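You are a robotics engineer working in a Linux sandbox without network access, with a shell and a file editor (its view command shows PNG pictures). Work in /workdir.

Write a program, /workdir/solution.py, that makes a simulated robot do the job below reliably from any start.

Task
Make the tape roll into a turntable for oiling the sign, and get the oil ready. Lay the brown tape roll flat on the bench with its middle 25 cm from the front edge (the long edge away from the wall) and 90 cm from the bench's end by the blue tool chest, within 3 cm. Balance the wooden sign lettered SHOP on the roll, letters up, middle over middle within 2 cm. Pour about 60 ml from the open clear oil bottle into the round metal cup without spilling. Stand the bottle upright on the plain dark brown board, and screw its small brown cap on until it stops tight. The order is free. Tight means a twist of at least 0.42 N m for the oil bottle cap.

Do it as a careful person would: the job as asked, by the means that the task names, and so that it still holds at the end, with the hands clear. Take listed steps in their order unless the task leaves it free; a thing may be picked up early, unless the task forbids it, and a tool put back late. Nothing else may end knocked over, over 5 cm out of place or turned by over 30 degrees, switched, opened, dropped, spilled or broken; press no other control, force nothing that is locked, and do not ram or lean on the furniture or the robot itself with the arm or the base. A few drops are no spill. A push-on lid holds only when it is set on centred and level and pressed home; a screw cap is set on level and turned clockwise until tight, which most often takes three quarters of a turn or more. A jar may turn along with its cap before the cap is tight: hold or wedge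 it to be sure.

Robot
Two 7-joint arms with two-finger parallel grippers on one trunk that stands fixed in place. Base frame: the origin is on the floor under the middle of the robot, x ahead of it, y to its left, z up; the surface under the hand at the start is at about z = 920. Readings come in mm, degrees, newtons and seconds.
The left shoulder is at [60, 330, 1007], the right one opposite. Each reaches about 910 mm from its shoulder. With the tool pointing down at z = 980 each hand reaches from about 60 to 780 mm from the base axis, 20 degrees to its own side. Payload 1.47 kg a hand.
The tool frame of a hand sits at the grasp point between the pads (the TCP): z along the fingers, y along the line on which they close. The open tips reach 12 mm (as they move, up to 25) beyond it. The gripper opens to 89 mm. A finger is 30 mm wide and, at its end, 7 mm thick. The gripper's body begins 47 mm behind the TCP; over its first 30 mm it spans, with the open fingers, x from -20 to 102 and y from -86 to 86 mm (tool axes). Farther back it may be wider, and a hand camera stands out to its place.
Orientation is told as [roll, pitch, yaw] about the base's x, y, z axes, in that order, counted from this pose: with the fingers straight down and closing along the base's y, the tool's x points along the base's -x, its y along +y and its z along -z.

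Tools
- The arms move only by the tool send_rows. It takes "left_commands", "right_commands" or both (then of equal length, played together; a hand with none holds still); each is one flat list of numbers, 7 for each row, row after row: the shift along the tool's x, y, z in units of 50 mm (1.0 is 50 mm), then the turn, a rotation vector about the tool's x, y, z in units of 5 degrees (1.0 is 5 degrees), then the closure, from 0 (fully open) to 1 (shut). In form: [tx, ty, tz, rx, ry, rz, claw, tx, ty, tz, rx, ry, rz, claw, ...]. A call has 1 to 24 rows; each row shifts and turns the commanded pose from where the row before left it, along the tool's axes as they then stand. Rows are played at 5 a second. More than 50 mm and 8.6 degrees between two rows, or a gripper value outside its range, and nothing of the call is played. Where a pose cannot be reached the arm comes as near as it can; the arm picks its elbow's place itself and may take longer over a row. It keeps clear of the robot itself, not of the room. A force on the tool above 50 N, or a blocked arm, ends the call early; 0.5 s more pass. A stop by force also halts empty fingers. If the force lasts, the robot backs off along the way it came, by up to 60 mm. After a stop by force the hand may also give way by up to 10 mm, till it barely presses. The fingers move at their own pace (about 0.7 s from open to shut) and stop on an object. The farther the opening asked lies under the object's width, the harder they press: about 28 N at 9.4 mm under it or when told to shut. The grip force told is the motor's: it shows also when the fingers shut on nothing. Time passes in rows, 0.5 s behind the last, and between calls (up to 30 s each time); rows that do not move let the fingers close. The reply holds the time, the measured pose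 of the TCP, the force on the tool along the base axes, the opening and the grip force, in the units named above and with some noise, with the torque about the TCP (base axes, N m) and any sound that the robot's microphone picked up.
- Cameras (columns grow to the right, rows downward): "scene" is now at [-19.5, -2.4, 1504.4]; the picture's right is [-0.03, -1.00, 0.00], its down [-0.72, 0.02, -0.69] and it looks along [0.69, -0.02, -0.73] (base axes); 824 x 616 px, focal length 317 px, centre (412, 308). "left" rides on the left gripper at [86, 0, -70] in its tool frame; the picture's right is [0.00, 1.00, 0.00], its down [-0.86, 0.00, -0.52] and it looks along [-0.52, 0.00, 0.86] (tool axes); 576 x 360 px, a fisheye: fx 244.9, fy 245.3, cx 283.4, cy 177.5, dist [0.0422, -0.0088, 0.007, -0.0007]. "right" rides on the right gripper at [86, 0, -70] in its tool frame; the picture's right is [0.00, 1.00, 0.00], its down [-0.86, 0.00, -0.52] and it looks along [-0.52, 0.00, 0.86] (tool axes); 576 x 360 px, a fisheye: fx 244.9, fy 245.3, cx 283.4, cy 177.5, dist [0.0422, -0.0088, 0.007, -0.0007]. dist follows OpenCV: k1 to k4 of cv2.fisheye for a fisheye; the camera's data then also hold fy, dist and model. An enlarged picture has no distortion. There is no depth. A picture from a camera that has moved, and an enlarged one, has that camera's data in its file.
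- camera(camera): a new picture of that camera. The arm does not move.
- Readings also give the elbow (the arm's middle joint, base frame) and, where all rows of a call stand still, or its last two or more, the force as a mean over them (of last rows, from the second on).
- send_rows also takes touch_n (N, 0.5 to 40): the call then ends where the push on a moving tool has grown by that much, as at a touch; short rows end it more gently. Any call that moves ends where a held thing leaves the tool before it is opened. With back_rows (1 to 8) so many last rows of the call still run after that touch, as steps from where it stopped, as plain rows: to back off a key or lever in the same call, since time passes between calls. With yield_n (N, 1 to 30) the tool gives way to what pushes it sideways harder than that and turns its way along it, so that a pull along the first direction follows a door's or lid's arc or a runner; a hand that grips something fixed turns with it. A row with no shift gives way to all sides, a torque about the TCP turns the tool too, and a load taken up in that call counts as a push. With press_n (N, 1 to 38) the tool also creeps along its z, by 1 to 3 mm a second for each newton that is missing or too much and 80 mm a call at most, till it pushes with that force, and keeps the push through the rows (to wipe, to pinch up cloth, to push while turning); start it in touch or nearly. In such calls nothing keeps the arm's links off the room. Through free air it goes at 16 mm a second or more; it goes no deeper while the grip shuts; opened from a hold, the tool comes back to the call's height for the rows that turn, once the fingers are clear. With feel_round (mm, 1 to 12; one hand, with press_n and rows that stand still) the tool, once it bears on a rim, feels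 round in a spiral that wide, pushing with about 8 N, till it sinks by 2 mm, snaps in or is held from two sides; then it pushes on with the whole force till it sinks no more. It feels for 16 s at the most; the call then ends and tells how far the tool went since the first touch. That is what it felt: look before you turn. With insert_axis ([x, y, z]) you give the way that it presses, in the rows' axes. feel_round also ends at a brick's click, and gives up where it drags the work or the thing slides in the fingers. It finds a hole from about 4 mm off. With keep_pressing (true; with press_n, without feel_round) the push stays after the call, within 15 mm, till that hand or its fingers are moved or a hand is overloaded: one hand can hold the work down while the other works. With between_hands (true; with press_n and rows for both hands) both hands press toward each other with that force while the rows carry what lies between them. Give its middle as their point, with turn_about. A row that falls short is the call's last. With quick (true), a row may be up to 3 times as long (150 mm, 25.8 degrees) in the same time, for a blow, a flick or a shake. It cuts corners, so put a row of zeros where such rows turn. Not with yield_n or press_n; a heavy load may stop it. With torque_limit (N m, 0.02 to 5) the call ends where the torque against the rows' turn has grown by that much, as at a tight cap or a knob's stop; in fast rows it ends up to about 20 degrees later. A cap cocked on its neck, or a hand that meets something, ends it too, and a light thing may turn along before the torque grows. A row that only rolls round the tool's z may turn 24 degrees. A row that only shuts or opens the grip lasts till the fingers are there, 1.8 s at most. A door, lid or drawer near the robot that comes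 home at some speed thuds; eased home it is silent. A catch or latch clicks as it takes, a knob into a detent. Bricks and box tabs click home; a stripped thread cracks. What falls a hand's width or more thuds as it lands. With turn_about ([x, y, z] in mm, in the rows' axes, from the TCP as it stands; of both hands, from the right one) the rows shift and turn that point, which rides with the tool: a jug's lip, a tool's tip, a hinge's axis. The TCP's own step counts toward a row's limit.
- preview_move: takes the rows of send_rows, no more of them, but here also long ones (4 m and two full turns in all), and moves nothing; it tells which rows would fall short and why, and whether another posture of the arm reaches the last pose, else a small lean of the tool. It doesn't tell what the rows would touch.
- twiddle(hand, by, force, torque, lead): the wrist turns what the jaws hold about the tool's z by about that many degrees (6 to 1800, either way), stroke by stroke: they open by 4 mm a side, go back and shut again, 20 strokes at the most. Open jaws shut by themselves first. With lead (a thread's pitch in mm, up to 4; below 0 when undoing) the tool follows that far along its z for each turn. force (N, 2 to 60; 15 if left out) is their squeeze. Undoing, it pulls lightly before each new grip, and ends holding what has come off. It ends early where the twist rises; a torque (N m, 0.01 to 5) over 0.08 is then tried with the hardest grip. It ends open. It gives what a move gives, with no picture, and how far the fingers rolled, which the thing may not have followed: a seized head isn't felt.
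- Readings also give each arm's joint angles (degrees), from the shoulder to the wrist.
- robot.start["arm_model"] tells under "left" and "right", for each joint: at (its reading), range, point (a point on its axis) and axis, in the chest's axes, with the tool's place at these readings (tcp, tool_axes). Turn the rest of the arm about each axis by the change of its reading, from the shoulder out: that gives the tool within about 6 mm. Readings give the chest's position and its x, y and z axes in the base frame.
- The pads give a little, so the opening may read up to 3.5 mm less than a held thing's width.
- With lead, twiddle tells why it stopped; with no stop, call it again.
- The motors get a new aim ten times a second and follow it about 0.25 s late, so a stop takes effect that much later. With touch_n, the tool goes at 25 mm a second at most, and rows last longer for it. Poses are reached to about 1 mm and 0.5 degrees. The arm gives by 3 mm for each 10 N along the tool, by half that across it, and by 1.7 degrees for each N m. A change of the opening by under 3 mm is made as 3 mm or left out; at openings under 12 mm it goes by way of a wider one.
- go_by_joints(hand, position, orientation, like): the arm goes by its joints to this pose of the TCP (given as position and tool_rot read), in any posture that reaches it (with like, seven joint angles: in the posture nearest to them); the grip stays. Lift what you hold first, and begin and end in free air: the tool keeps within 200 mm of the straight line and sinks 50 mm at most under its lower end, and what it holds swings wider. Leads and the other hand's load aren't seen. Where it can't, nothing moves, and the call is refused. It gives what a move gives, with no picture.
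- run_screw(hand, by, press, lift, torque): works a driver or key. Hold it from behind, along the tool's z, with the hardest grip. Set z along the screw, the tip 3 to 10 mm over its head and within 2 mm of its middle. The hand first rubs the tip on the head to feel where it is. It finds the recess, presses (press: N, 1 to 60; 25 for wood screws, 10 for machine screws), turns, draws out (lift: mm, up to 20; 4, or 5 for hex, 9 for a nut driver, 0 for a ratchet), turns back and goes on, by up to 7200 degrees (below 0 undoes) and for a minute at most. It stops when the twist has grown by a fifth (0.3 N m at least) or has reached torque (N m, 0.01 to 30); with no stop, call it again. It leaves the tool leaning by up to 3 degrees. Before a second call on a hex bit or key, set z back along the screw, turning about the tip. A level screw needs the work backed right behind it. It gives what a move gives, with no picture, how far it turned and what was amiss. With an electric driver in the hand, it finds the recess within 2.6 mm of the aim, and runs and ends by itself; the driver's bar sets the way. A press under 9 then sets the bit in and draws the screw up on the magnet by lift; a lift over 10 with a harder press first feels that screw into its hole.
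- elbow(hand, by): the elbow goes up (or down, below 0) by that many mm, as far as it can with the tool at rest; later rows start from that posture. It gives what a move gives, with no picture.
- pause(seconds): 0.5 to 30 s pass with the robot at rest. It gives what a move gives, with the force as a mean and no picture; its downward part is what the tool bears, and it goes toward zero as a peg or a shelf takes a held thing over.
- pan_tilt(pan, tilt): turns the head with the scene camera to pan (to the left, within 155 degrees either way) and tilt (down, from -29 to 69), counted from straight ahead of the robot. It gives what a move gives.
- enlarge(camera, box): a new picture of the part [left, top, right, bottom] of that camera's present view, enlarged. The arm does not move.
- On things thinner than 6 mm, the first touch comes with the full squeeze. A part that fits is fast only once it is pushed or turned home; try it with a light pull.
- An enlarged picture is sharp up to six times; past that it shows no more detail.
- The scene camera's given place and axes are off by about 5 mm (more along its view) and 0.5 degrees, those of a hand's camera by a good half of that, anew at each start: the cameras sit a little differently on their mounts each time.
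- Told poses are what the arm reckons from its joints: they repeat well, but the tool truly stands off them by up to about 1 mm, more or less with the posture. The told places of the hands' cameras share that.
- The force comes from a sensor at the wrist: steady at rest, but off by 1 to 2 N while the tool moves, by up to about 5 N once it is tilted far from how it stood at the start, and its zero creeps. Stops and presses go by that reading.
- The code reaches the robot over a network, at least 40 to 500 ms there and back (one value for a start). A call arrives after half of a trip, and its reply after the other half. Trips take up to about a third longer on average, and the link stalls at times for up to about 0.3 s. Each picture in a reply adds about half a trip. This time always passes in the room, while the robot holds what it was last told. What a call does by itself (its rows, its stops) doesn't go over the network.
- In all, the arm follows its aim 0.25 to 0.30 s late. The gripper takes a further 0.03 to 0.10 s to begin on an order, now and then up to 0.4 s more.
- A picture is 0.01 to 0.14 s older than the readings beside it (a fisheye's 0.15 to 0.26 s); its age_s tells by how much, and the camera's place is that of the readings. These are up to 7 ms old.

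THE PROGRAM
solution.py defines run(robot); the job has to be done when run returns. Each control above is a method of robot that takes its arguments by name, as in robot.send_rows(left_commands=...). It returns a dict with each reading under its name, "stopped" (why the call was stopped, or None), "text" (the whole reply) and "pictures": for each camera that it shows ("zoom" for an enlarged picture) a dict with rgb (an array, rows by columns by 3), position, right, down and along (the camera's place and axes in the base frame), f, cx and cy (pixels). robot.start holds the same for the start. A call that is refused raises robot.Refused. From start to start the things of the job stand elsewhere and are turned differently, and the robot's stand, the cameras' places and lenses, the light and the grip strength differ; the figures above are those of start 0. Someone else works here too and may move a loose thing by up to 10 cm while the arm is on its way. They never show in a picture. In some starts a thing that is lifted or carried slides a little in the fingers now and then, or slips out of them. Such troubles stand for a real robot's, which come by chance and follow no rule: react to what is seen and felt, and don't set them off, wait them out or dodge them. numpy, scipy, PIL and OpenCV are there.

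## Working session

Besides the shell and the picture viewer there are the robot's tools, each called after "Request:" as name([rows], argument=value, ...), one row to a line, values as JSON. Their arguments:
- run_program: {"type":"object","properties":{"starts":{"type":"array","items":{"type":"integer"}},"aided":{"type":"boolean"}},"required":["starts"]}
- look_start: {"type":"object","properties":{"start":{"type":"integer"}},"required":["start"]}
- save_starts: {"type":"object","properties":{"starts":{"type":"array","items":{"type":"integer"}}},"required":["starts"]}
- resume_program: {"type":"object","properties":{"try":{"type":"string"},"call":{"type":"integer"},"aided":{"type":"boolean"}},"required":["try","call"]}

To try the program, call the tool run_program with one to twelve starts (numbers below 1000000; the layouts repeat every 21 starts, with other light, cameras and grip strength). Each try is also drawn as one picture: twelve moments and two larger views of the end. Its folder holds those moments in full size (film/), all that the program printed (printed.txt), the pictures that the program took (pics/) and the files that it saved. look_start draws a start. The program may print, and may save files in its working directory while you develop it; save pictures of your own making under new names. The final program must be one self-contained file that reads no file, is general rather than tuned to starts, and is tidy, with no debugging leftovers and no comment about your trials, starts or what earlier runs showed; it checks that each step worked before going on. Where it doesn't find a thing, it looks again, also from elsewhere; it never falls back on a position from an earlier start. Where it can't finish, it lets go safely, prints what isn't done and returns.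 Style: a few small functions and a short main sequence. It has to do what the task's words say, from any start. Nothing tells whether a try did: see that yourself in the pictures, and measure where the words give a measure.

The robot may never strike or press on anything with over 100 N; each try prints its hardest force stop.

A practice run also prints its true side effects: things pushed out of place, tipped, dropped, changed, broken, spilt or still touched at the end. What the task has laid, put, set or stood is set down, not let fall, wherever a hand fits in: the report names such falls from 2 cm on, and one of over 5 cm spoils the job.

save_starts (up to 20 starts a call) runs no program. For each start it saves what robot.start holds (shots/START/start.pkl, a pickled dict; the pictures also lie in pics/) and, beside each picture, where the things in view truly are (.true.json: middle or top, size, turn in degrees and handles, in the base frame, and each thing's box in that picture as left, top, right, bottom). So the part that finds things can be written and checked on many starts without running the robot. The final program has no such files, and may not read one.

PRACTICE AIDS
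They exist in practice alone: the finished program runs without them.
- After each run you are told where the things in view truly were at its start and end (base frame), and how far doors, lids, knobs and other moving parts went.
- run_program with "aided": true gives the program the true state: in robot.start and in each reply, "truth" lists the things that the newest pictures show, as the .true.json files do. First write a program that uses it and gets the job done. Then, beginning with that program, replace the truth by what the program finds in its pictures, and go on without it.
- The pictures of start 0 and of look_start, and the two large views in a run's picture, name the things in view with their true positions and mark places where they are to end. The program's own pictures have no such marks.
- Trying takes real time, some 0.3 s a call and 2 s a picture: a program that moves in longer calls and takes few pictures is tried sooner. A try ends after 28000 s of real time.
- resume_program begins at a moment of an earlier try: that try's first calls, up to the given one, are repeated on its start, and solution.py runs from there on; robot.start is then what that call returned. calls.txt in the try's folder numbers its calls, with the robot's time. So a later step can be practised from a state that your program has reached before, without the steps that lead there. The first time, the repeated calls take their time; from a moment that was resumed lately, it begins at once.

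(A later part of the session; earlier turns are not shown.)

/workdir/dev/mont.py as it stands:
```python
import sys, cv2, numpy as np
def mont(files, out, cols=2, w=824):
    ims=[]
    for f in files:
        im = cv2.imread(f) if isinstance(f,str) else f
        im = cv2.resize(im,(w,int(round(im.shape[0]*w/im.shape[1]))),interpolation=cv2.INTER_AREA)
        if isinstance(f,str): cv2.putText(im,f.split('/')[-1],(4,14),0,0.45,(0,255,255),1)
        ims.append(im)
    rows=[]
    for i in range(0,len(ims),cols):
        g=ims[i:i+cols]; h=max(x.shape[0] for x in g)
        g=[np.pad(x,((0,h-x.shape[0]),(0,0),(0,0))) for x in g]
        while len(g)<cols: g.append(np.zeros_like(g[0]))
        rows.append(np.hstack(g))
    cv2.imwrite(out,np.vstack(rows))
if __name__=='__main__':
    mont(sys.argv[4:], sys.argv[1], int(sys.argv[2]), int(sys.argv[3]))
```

Request:
run_program(starts=[122,123,126,127,128,129,130,131,132,133,134,135])

```text
start 122: the program ran to its end; ended at 374 s after 263 calls; force stops 0; side effects: none; picture: runs/050_start122/film.png
truly, at the start (base frame, mm): tape roll middle [451.0, -207.0, 937.0], turned -88.0 degrees; bench wing top top [770.0, 130.0, 920.0], turned -90.0 degrees; engraved shop sign middle [624.0, -183.0, 929.0], turned -90.0 degrees; finishing oil bottle middle [528.0, -7.0, 1004.0], turned -102.0 degrees; oil cup middle [428.0, 327.0, 950.0], turned 144.0 degrees; walnut blank middle [576.0, 125.0, 929.0], turned -174.0 degrees; oil bottle cap middle [400.0, -60.0, 928.0], turned -90.0 degrees; sanding block middle [635.0, 255.0, 935.0], turned -18.0 degrees
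truly, at the end (base frame, mm): tape roll middle [532.0, -142.0, 937.0], turned -128.0 degrees; bench wing top top [770.0, 130.0, 920.0], turned -90.0 degrees; engraved shop sign middle [532.0, -140.0, 964.0], turned -90.0 degrees; finishing oil bottle middle [576.0, 122.0, 1022.0], turned -91.0 degrees; oil cup middle [428.0, 327.0, 950.0], turned 144.0 degrees; walnut blank middle [576.0, 125.0, 929.0], turned -174.0 degrees; rubber stamp middle [600.0, 475.0, 959.0], turned -78.0 degrees; job card middle [610.0, 620.0, 920.0], turned -97.0 degrees; sponge middle [625.0, 365.0, 936.0]; bench brush middle [735.0, 390.0, 959.0], turned -88.0 degrees; oil bottle cap middle [576.0, 122.0, 1101.0], turned -122.0 degrees
measure_bench done 
find_things done 
true_hand_camera done 
pour_oil done 60 ml
screw_cap_on done 
stand_on_board done 
lay_tape done 
balance_sign done 
The job is done.

start 123: the program ran to its end; ended at 415 s after 289 calls; force stops 0; side effects: none; picture: runs/050_start123/film.png
truly, at the start (base frame, mm): tape roll middle [375.0, -434.0, 937.0], turned -179.0 degrees; bench wing top top [770.0, 80.0, 920.0], turned -90.0 degrees; engraved shop sign middle [564.0, -390.0, 929.0], turned -90.0 degrees; finishing oil bottle middle [383.0, 116.0, 1004.0], turned 7.0 degrees; oil cup middle [419.0, 342.0, 950.0], turned 101.0 degrees; walnut blank middle [617.0, -21.0, 929.0], turned -138.0 degrees; oil bottle cap middle [400.0, -110.0, 928.0], turned -90.0 degrees; sanding block middle [635.0, 205.0, 935.0], turned -18.0 degrees; sponge middle [625.0, 315.0, 936.0]
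truly, at the end (base frame, mm): tape roll middle [536.0, -186.0, 937.0], turned -175.0 degrees; bench wing top top [770.0, 80.0, 920.0], turned -90.0 degrees; engraved shop sign middle [536.0, -186.0, 964.0], turned -70.0 degrees; finishing oil bottle middle [616.0, -18.0, 1022.0], turned 43.0 degrees; oil cup middle [419.0, 342.0, 950.0], turned 101.0 degrees; walnut blank middle [617.0, -21.0, 929.0], turned -138.0 degrees; rubber stamp middle [600.0, 425.0, 959.0], turned -78.0 degrees; job card middle [610.0, 570.0, 920.0], turned -97.0 degrees; sponge middle [625.0, 315.0, 936.0]
measure_bench done 
find_things done 
true_hand_camera done 
pour_oil done 62 ml
screw_cap_on done 
stand_on_board done 
lay_tape: the right arm was stopped: stopped in row 1 (right hand): the held thing left the tool; the commanded pose is now the measured one
lay_tape done 
balance_sign done 
The job is done.

start 126: the program ran to its end; ended at 434 s after 274 calls; force stops 0; side effects: none; picture: runs/050_start126/film.png
truly, at the start (base frame, mm): tape roll middle [371.0, -196.0, 937.0], turned 95.0 degrees; bench wing top top [820.0, 130.0, 920.0], turned -90.0 degrees; engraved shop sign middle [751.0, -344.0, 929.0], turned -90.0 degrees; finishing oil bottle middle [692.0, -133.0, 1004.0], turned 15.0 degrees; oil cup middle [482.0, 329.0, 950.0], turned 3.0 degrees; walnut blank middle [675.0, 54.0, 929.0], turned 4.0 degrees; oil bottle cap middle [450.0, -60.0, 928.0], turned -90.0 degrees; sanding block middle [685.0, 255.0, 935.0], turned -18.0 degrees
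truly, at the end (base frame, mm): tape roll middle [586.0, -142.0, 937.0], turned 95.0 degrees; bench wing top top [820.0, 130.0, 920.0], turned -90.0 degrees; engraved shop sign middle [587.0, -142.0, 964.0], turned -90.0 degrees; finishing oil bottle middle [676.0, 50.0, 1022.0], turned 23.0 degrees; oil cup middle [482.0, 329.0, 950.0], turned 3.0 degrees; walnut blank middle [675.0, 54.0, 929.0], turned 4.0 degrees; rubber stamp middle [650.0, 475.0, 959.0], turned -78.0 degrees; job card middle [660.0, 620.0, 920.0], turned -97.0 degrees; sponge middle [675.0, 365.0, 936.0]
measure_bench done 
find_things done 
true_hand_camera done 
pour_oil done 59 ml
screw_cap_on done 
stand_on_board done 
lay_tape done 
balance_sign done 
The job is done.

start 127: the program ran to its end; ended at 625 s after 349 calls; force stops 0; side effects: none; picture: runs/050_start127/film.png
truly, at the start (base frame, mm): tape roll middle [380.0, -229.0, 937.0], turned 2.0 degrees; bench wing top top [770.0, 180.0, 920.0], turned -90.0 degrees; engraved shop sign middle [596.0, -304.0, 929.0], turned -90.0 degrees; finishing oil bottle middle [412.0, -115.0, 1004.0], turned 153.0 degrees; oil cup middle [470.0, 414.0, 950.0], turned 22.0 degrees; walnut blank middle [599.0, 80.0, 929.0], turned -68.0 degrees; oil bottle cap middle [400.0, -10.0, 928.0], turned -90.0 degrees; sanding block middle [635.0, 305.0, 935.0], turned -18.0 degrees
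truly, at the end (base frame, mm): tape roll middle [538.0, -93.0, 937.0], turned 2.0 degrees; bench wing top top [770.0, 180.0, 920.0], turned -90.0 degrees; engraved shop sign middle [537.0, -91.0, 964.0], turned -70.0 degrees; finishing oil bottle middle [598.0, 76.0, 1022.0], turned -174.0 degrees; oil cup middle [470.0, 414.0, 950.0], turned 22.0 degrees; walnut blank middle [599.0, 80.0, 929.0], turned -68.0 degrees; rubber stamp middle [600.0, 525.0, 959.0], turned -78.0 degrees; sponge middle [625.0, 415.0, 936.0]; job card middle [610.0, 670.0, 920.0], turned -97.0 degrees; bench brush middle [735.0, 440.0, 959.0], turned -88.0 degrees; sanding block middle [635.0, 305.0, 935.0], turned -18.0 degrees
measure_bench done 
find_things done 
true_hand_camera done 
pour_oil done 60 ml
screw_cap_on done 
stand_on_board done 
lay_tape done 
balance_sign: the fingers came down on something at the sign
balance_sign: the right arm was stopped: stopped in row 6 (right hand): the held thing left the tool; the commanded pose is now the measured one
balance_sign: the right arm was stopped: stopped in row 1 (right hand): the held thing left the tool; the commanded pose is now the measured one
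balance_sign done 
The job is done.

start 128: the program ran to its end; ended at 421 s after 271 calls; force stops 0; side effects: none; picture: runs/050_start128/film.png
truly, at the start (base frame, mm): tape roll middle [517.0, -258.0, 937.0], turned 96.0 degrees; bench wing top top [770.0, 180.0, 920.0], turned -90.0 degrees; engraved shop sign middle [630.0, -367.0, 929.0], turned -90.0 degrees; finishing oil bottle middle [318.0, 9.0, 1004.0], turned 89.0 degrees; oil cup middle [393.0, 227.0, 950.0], turned -173.0 degrees; walnut blank middle [552.0, 69.0, 929.0], turned 87.0 degrees; oil bottle cap middle [400.0, -10.0, 928.0], turned -90.0 degrees
truly, at the end (base frame, mm): tape roll middle [533.0, -83.0, 937.0], turned 96.0 degrees; bench wing top top [770.0, 180.0, 920.0], turned -90.0 degrees; engraved shop sign middle [530.0, -84.0, 964.0], turned -10.0 degrees; finishing oil bottle middle [550.0, 70.0, 1022.0], turned 127.0 degrees; oil cup middle [393.0, 227.0, 950.0], turned -173.0 degrees; walnut blank middle [552.0, 69.0, 929.0], turned 87.0 degrees; rubber stamp middle [600.0, 525.0, 959.0], turned -78.0 degrees; sponge middle [625.0, 415.0, 936.0]; job card middle [610.0, 670.0, 920.0], turned -97.0 degrees; bench brush middle [735.0, 440.0, 959.0], turned -88.0 degrees; sanding block middle [635.0, 305.0, 935.0], turned -18.0 degrees
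measure_bench done 
find_things done 
true_hand_camera done 
pour_oil done 60 ml
screw_cap_on done 
stand_on_board done 
lay_tape done 
balance_sign done 
The job is done.

start 129: the program ran to its end; ended at 479 s after 293 calls; force stops 0; side effects: none; picture: runs/050_start129/film.png
truly, at the start (base frame, mm): tape roll middle [439.0, -153.0, 937.0], turned 90.0 degrees; bench wing top top [820.0, 130.0, 920.0], turned -90.0 degrees; engraved shop sign middle [735.0, -363.0, 929.0], turned -90.0 degrees; finishing oil bottle middle [455.0, 38.0, 1004.0], turned -30.0 degrees; oil cup middle [527.0, 365.0, 950.0], turned 7.0 degrees; walnut blank middle [670.0, 115.0, 929.0], turned -84.0 degrees; oil bottle cap middle [450.0, -60.0, 928.0], turned -90.0 degrees
truly, at the end (base frame, mm): tape roll middle [583.0, -139.0, 937.0], turned 94.0 degrees; bench wing top top [820.0, 130.0, 920.0], turned -90.0 degrees; engraved shop sign middle [581.0, -138.0, 964.0], turned -90.0 degrees; finishing oil bottle middle [670.0, 113.0, 1022.0], turned -4.0 degrees; oil cup middle [527.0, 365.0, 950.0], turned 7.0 degrees; walnut blank middle [670.0, 115.0, 929.0], turned -84.0 degrees; rubber stamp middle [650.0, 475.0, 959.0], turned -78.0 degrees; job card middle [660.0, 620.0, 920.0], turned -97.0 degrees; sponge middle [675.0, 365.0, 936.0]
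measure_bench done 
find_things done 
true_hand_camera done 
pour_oil done 63 ml
screw_cap_on done 
stand_on_board done 
lay_tape done 
balance_sign: the right arm was stopped: stopped in row 6 (right hand): the held thing left the tool; the commanded pose is now the measured one
balance_sign done 
The job is done.

start 130: the program ran to its end; ended at 363 s after 252 calls; force stops 0; side effects: none; picture: runs/050_start130/film.png
truly, at the start (base frame, mm): tape roll middle [363.0, -207.0, 937.0], turned -96.0 degrees; bench wing top top [720.0, 130.0, 920.0], turned -90.0 degrees; engraved shop sign middle [579.0, -316.0, 929.0], turned -90.0 degrees; finishing oil bottle middle [301.0, 66.0, 1004.0], turned -18.0 degrees; oil cup middle [430.0, 237.0, 950.0], turned -133.0 degrees; walnut blank middle [593.0, -8.0, 929.0], turned -175.0 degrees; oil bottle cap middle [350.0, -60.0, 928.0], turned -90.0 degrees
truly, at the end (base frame, mm): tape roll middle [482.0, -137.0, 937.0], turned -96.0 degrees; bench wing top top [720.0, 130.0, 920.0], turned -90.0 degrees; engraved shop sign middle [481.0, -138.0, 964.0], turned -60.0 degrees; finishing oil bottle middle [592.0, -10.0, 1022.0], turned 40.0 degrees; oil cup middle [430.0, 237.0, 950.0], turned -133.0 degrees; walnut blank middle [593.0, -8.0, 929.0], turned -175.0 degrees; rubber stamp middle [550.0, 475.0, 959.0], turned -78.0 degrees; job card middle [560.0, 620.0, 920.0], turned -97.0 degrees; sponge middle [575.0, 365.0, 936.0]; bench brush middle [685.0, 390.0, 959.0], turned -88.0 degrees; sanding block middle [585.0, 255.0, 935.0], turned -18.0 degrees; ink pad middle [735.0, 615.0, 928.0], turned -90.0 degrees
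measure_bench done 
find_things done 
true_hand_camera done 
pour_oil done 61 ml
screw_cap_on done 
stand_on_board done 
lay_tape done 
balance_sign done 
The job is done.

start 131: the program ran to its end; ended at 352 s after 248 calls; force stops 0; side effects: none; picture: runs/050_start131/film.png
truly, at the start (base frame, mm): tape roll middle [343.0, -356.0, 937.0], turned -7.0 degrees; bench wing top top [720.0, 130.0, 920.0], turned -90.0 degrees; engraved shop sign middle [442.0, -340.0, 929.0], turned -90.0 degrees; finishing oil bottle middle [312.0, 157.0, 1004.0], turned 102.0 degrees; oil cup middle [449.0, 228.0, 950.0], turned 3.0 degrees; walnut blank middle [609.0, -21.0, 929.0], turned -8.0 degrees; oil bottle cap middle [350.0, -60.0, 928.0], turned -90.0 degrees; sanding block middle [585.0, 255.0, 935.0], turned -18.0 degrees; sponge middle [575.0, 365.0, 936.0]
truly, at the end (base frame, mm): tape roll middle [485.0, -139.0, 937.0], turned -6.0 degrees; bench wing top top [720.0, 130.0, 920.0], turned -90.0 degrees; engraved shop sign middle [485.0, -137.0, 964.0], turned -60.0 degrees; finishing oil bottle middle [607.0, -21.0, 1022.0], turned 133.0 degrees; oil cup middle [449.0, 228.0, 950.0], turned 3.0 degrees; walnut blank middle [609.0, -21.0, 929.0], turned -8.0 degrees; rubber stamp middle [550.0, 475.0, 959.0], turned -78.0 degrees; job card middle [560.0, 620.0, 920.0], turned -97.0 degrees; sponge middle [575.0, 365.0, 936.0]; bench brush middle [685.0, 390.0, 959.0], turned -88.0 degrees; sanding block middle [585.0, 255.0, 935.0], turned -18.0 degrees; ink pad middle [735.0, 615.0, 928.0], turned -90.0 degrees
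measure_bench done 
find_things done 
true_hand_camera done 
pour_oil done 61 ml
screw_cap_on done 
stand_on_board done 
lay_tape done 
balance_sign done 
The job is done.

start 132: the program ran to its end; ended at 526 s after 356 calls; force stops 0; side effects: none; picture: runs/050_start132/film.png
truly, at the start (base frame, mm): tape roll middle [489.0, -270.0, 937.0], turned 6.0 degrees; bench wing top top [770.0, 130.0, 920.0], turned -90.0 degrees; engraved shop sign middle [714.0, -183.0, 929.0], turned -90.0 degrees; finishing oil bottle middle [437.0, 31.0, 1004.0], turned -77.0 degrees; oil cup middle [476.0, 374.0, 950.0], turned -110.0 degrees; walnut blank middle [612.0, 70.0, 929.0], turned 141.0 degrees; oil bottle cap middle [400.0, -60.0, 928.0], turned -90.0 degrees
truly, at the end (base frame, mm): tape roll middle [537.0, -140.0, 937.0], turned 6.0 degrees; bench wing top top [770.0, 130.0, 920.0], turned -90.0 degrees; engraved shop sign middle [536.0, -141.0, 964.0], turned -90.0 degrees; finishing oil bottle middle [610.0, 69.0, 1022.0], turned -45.0 degrees; oil cup middle [476.0, 374.0, 950.0], turned -110.0 degrees; walnut blank middle [612.0, 70.0, 929.0], turned 141.0 degrees; rubber stamp middle [600.0, 475.0, 959.0], turned -78.0 degrees; job card middle [610.0, 620.0, 920.0], turned -97.0 degrees; sponge middle [625.0, 365.0, 936.0]; bench brush middle [735.0, 390.0, 959.0], turned -88.0 degrees
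measure_bench done 
find_things done 
true_hand_camera done 
pour_oil done 60 ml
screw_cap_on done 
stand_on_board: the capped bottle slid in the fingers
stand_on_board: the capped bottle slid in the fingers
stand_on_board done 
lay_tape done 
balance_sign: the right arm was stopped: stopped in row 6 (right hand): the held thing left the tool; the commanded pose is now the measured one
balance_sign done 
The job is done.

start 133: the program ran to its end; ended at 385 s after 258 calls; force stops 0; side effects: none; picture: runs/050_start133/film.png
truly, at the start (base frame, mm): tape roll middle [482.0, -234.0, 937.0], turned 96.0 degrees; bench wing top top [720.0, 180.0, 920.0], turned -90.0 degrees; engraved shop sign middle [663.0, -159.0, 929.0], turned -90.0 degrees; finishing oil bottle middle [425.0, 121.0, 1004.0], turned 164.0 degrees; oil cup middle [376.0, 400.0, 950.0], turned 37.0 degrees; walnut blank middle [575.0, 92.0, 929.0], turned -177.0 degrees; oil bottle cap middle [350.0, -10.0, 928.0], turned -90.0 degrees; sanding block middle [585.0, 305.0, 935.0], turned -18.0 degrees
truly, at the end (base frame, mm): tape roll middle [483.0, -86.0, 937.0], turned 96.0 degrees; bench wing top top [720.0, 180.0, 920.0], turned -90.0 degrees; engraved shop sign middle [482.0, -87.0, 964.0], turned -90.0 degrees; finishing oil bottle middle [574.0, 92.0, 1022.0], turned -170.0 degrees; oil cup middle [376.0, 400.0, 950.0], turned 37.0 degrees; walnut blank middle [575.0, 92.0, 929.0], turned -177.0 degrees; rubber stamp middle [550.0, 525.0, 959.0], turned -78.0 degrees; sponge middle [575.0, 415.0, 936.0]; job card middle [560.0, 670.0, 920.0], turned -97.0 degrees; bench brush middle [685.0, 440.0, 959.0], turned -88.0 degrees; sanding block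 middle [585.0, 305.0, 935.0], turned -18.0 degrees; ink pad middle [735.0, 665.0, 928.0], turned -90.0 degrees
measure_bench done 
find_things done 
true_hand_camera done 
pour_oil done 60 ml
screw_cap_on done 
stand_on_board done 
lay_tape done 
balance_sign done 
The job is done.

start 134: the program ran to its end; ended at 458 s after 290 calls; force stops 0; side effects: none; picture: runs/050_start134/film.png
truly, at the start (base frame, mm): tape roll middle [320.0, -171.0, 937.0], turned 179.0 degrees; bench wing top top [770.0, 130.0, 920.0], turned -90.0 degrees; engraved shop sign middle [532.0, -314.0, 929.0], turned -90.0 degrees; finishing oil bottle middle [658.0, -54.0, 1004.0], turned 66.0 degrees; oil cup middle [486.0, 392.0, 950.0], turned 30.0 degrees; walnut blank middle [460.0, 158.0, 929.0], turned 129.0 degrees; oil bottle cap middle [400.0, -60.0, 928.0], turned -90.0 degrees
truly, at the end (base frame, mm): tape roll middle [538.0, -137.0, 937.0], turned -178.0 degrees; bench wing top top [770.0, 130.0, 920.0], turned -90.0 degrees; engraved shop sign middle [538.0, -136.0, 964.0], turned -90.0 degrees; finishing oil bottle middle [460.0, 158.0, 1022.0], turned 38.0 degrees; oil cup middle [486.0, 392.0, 950.0], turned 30.0 degrees; walnut blank middle [460.0, 158.0, 929.0], turned 129.0 degrees; rubber stamp middle [600.0, 475.0, 959.0], turned -78.0 degrees; job card middle [610.0, 620.0, 920.0], turned -97.0 degrees; oil bottle cap middle [460.0, 158.0, 1101.0], turned -21.0 degrees; sponge middle [625.0, 365.0, 936.0]; bench brush middle [735.0, 390.0, 959.0], turned -88.0 degrees
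measure_bench done 
find_things done 
true_hand_camera done 
pour_oil done 60 ml
screw_cap_on done 
stand_on_board done 
lay_tape: the right arm was stopped: stopped in row 4 (right hand): the held thing left the tool; the commanded pose is now the measured one
lay_tape done 
balance_sign done 
The job is done.

start 135: the program ran to its end; ended at 458 s after 257 calls; force stops 0; side effects: none; picture: runs/050_start135/film.png
truly, at the start (base frame, mm): tape roll middle [401.0, -223.0, 937.0], turned -179.0 degrees; bench wing top top [820.0, 130.0, 920.0], turned -90.0 degrees; engraved shop sign middle [734.0, -154.0, 929.0], turned -90.0 degrees; finishing oil bottle middle [550.0, 252.0, 1004.0], turned 145.0 degrees; oil cup middle [409.0, 332.0, 950.0], turned -8.0 degrees; walnut blank middle [721.0, 70.0, 929.0], turned 13.0 degrees; oil bottle cap middle [450.0, -60.0, 928.0], turned -90.0 degrees; sanding block middle [685.0, 255.0, 935.0], turned -18.0 degrees
truly, at the end (base frame, mm): tape roll middle [592.0, -138.0, 937.0], turned -178.0 degrees; bench wing top top [820.0, 130.0, 920.0], turned -90.0 degrees; engraved shop sign middle [590.0, -136.0, 964.0], turned -90.0 degrees; finishing oil bottle middle [719.0, 69.0, 1022.0], turned 151.0 degrees; oil cup middle [409.0, 332.0, 950.0], turned -8.0 degrees; walnut blank middle [721.0, 70.0, 929.0], turned 13.0 degrees; rubber stamp middle [650.0, 475.0, 959.0], turned -78.0 degrees; job card middle [660.0, 620.0, 920.0], turned -97.0 degrees; sponge middle [675.0, 365.0, 936.0]
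measure_bench done 
find_things done 
true_hand_camera done 
pour_oil done 61 ml
screw_cap_on done 
stand_on_board done 
lay_tape done 
balance_sign done 
The job is done.
```

```bash
cd /workdir; python - <<'E'
import glob, cv2, numpy as np, sys
sys.path.insert(0,'dev')
from mont import mont
ims=[]
for d in sorted(glob.glob('runs/050_start*')):
    fs=sorted(glob.glob(d+'/film/*.png'))
    if not fs: continue
    im=cv2.imread(fs[-1])
    h,w=im.shape[:2]
    c=im[int(h*0.25):int(h*0.68), int(w*0.27):int(w*0.70)]
    c=cv2.resize(c,(500,375),interpolation=cv2.INTER_CUBIC)
    cv2.putText(c,d[-3:],(4,18),0,0.6,(0,255,255),2)
    ims.append(c)
mont(ims,'dev/ends_050.png',3,500)
E
cmp solution.py runs/050_start135/solution.py && echo same; grep -n "open(\|import \|debug\|TODO" solution.py; grep -n "#" solution.py; python -m pyflakes solution.py 2>&1 | head
```

```text
same
6:import re
7:from collections import namedtuple
9:import cv2
10:import numpy as np
11:from scipy.ndimage import gaussian_filter1d, maximum_filter1d
12:from scipy.optimize import least_squares
13:from scipy.spatial.transform import Rotation
14:from scipy.stats import siegelslopes
26:# Where each hand looks down on the bench from: x, y and yaw
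39:# Geometry
90:# The things: outlines are distances to a shape, negative inside; tones are relative to the bench
114:# top: height of the face that is matched; turns: after how many degrees it looks the same;
115:# sure: the least score that counts as seen; marks: what is drawn on that face
135:# Opening before the grip, height of the grasp point, and the width that the fingers then feel
138:# The left hand's way to the bottle: how far behind and above its grasp
169:# Seeing: a picture is turned into a top view, and a drawing of the thing is matched to it
512:    # Looking
609:    # Choosing where there is room
677:    # Handling
789:# The steps
python3.13: No module named pyflakes
```

View /workdir/dev/ends_050.png

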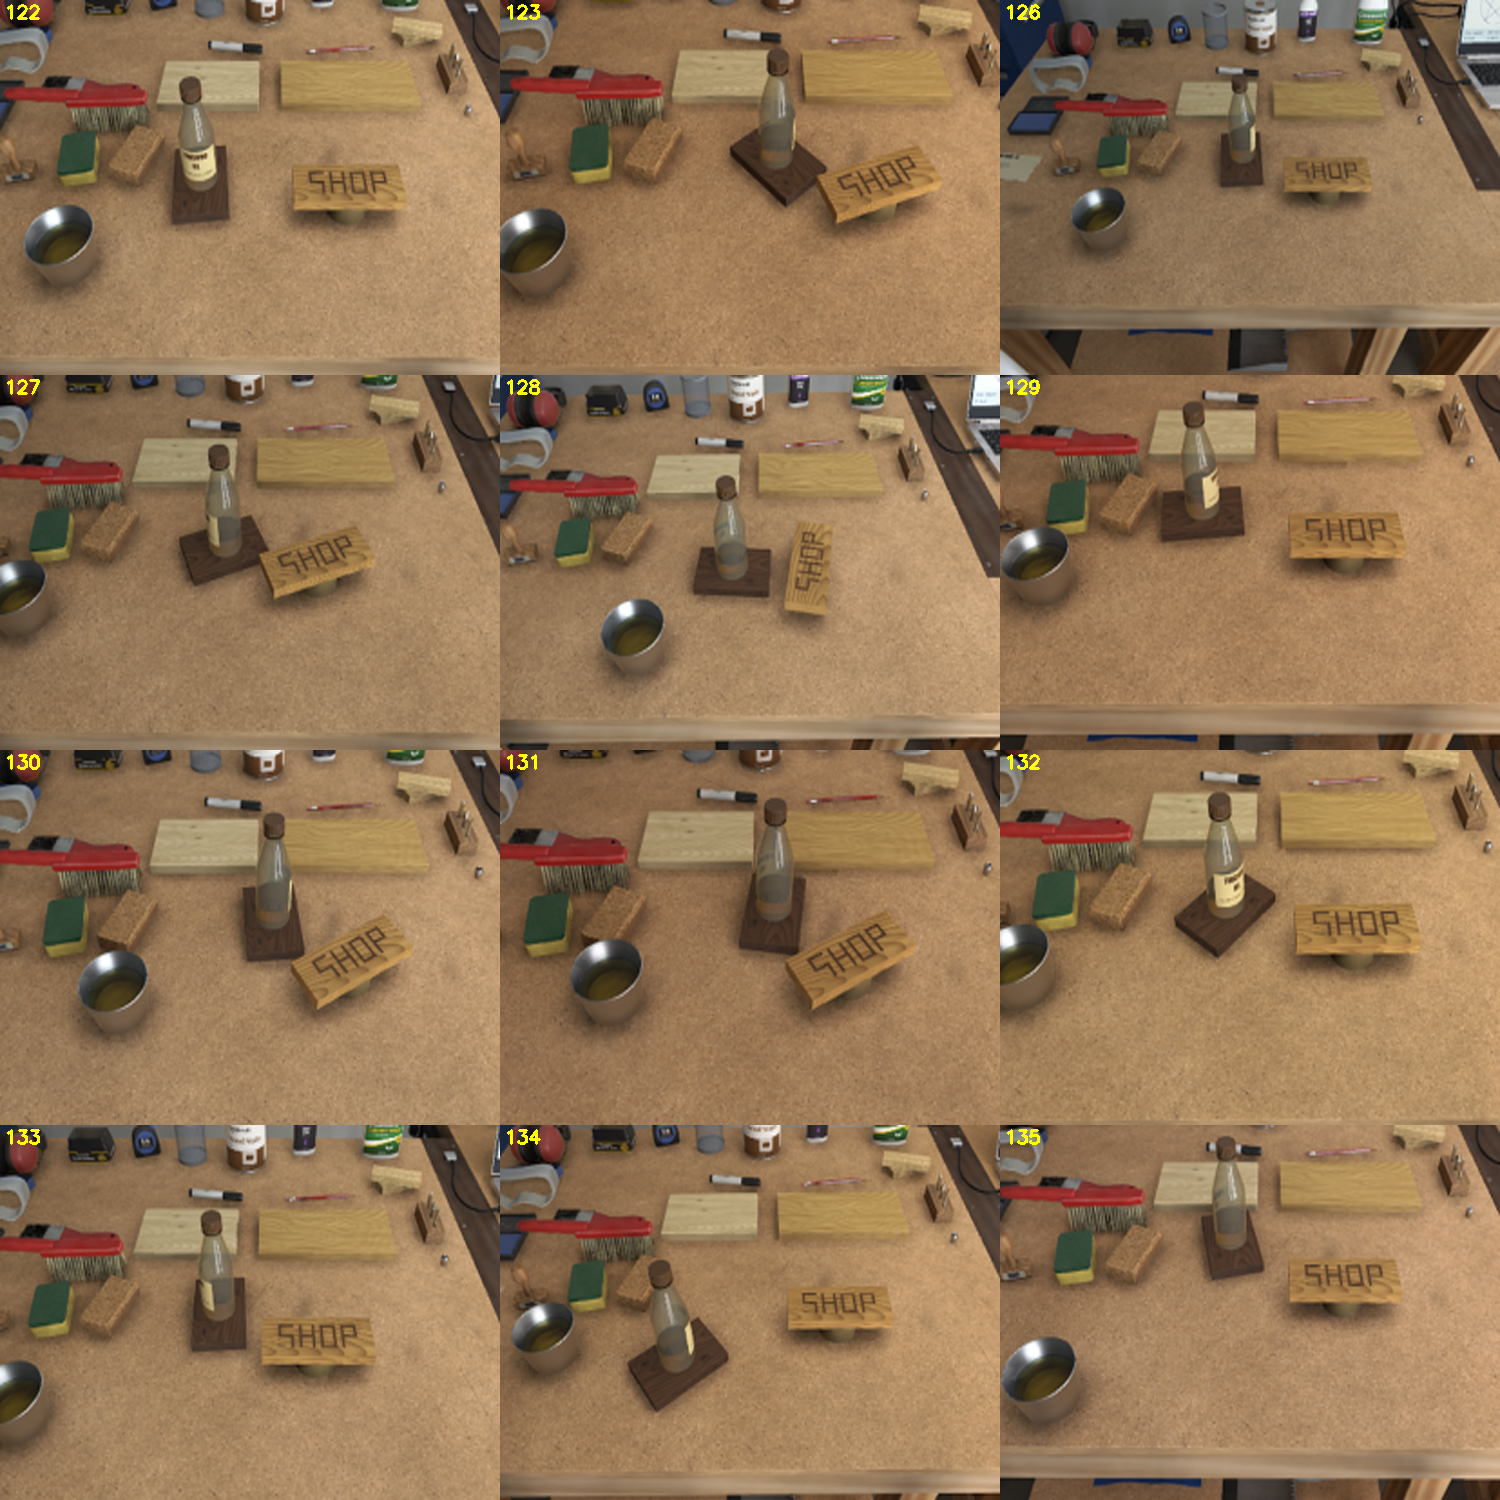

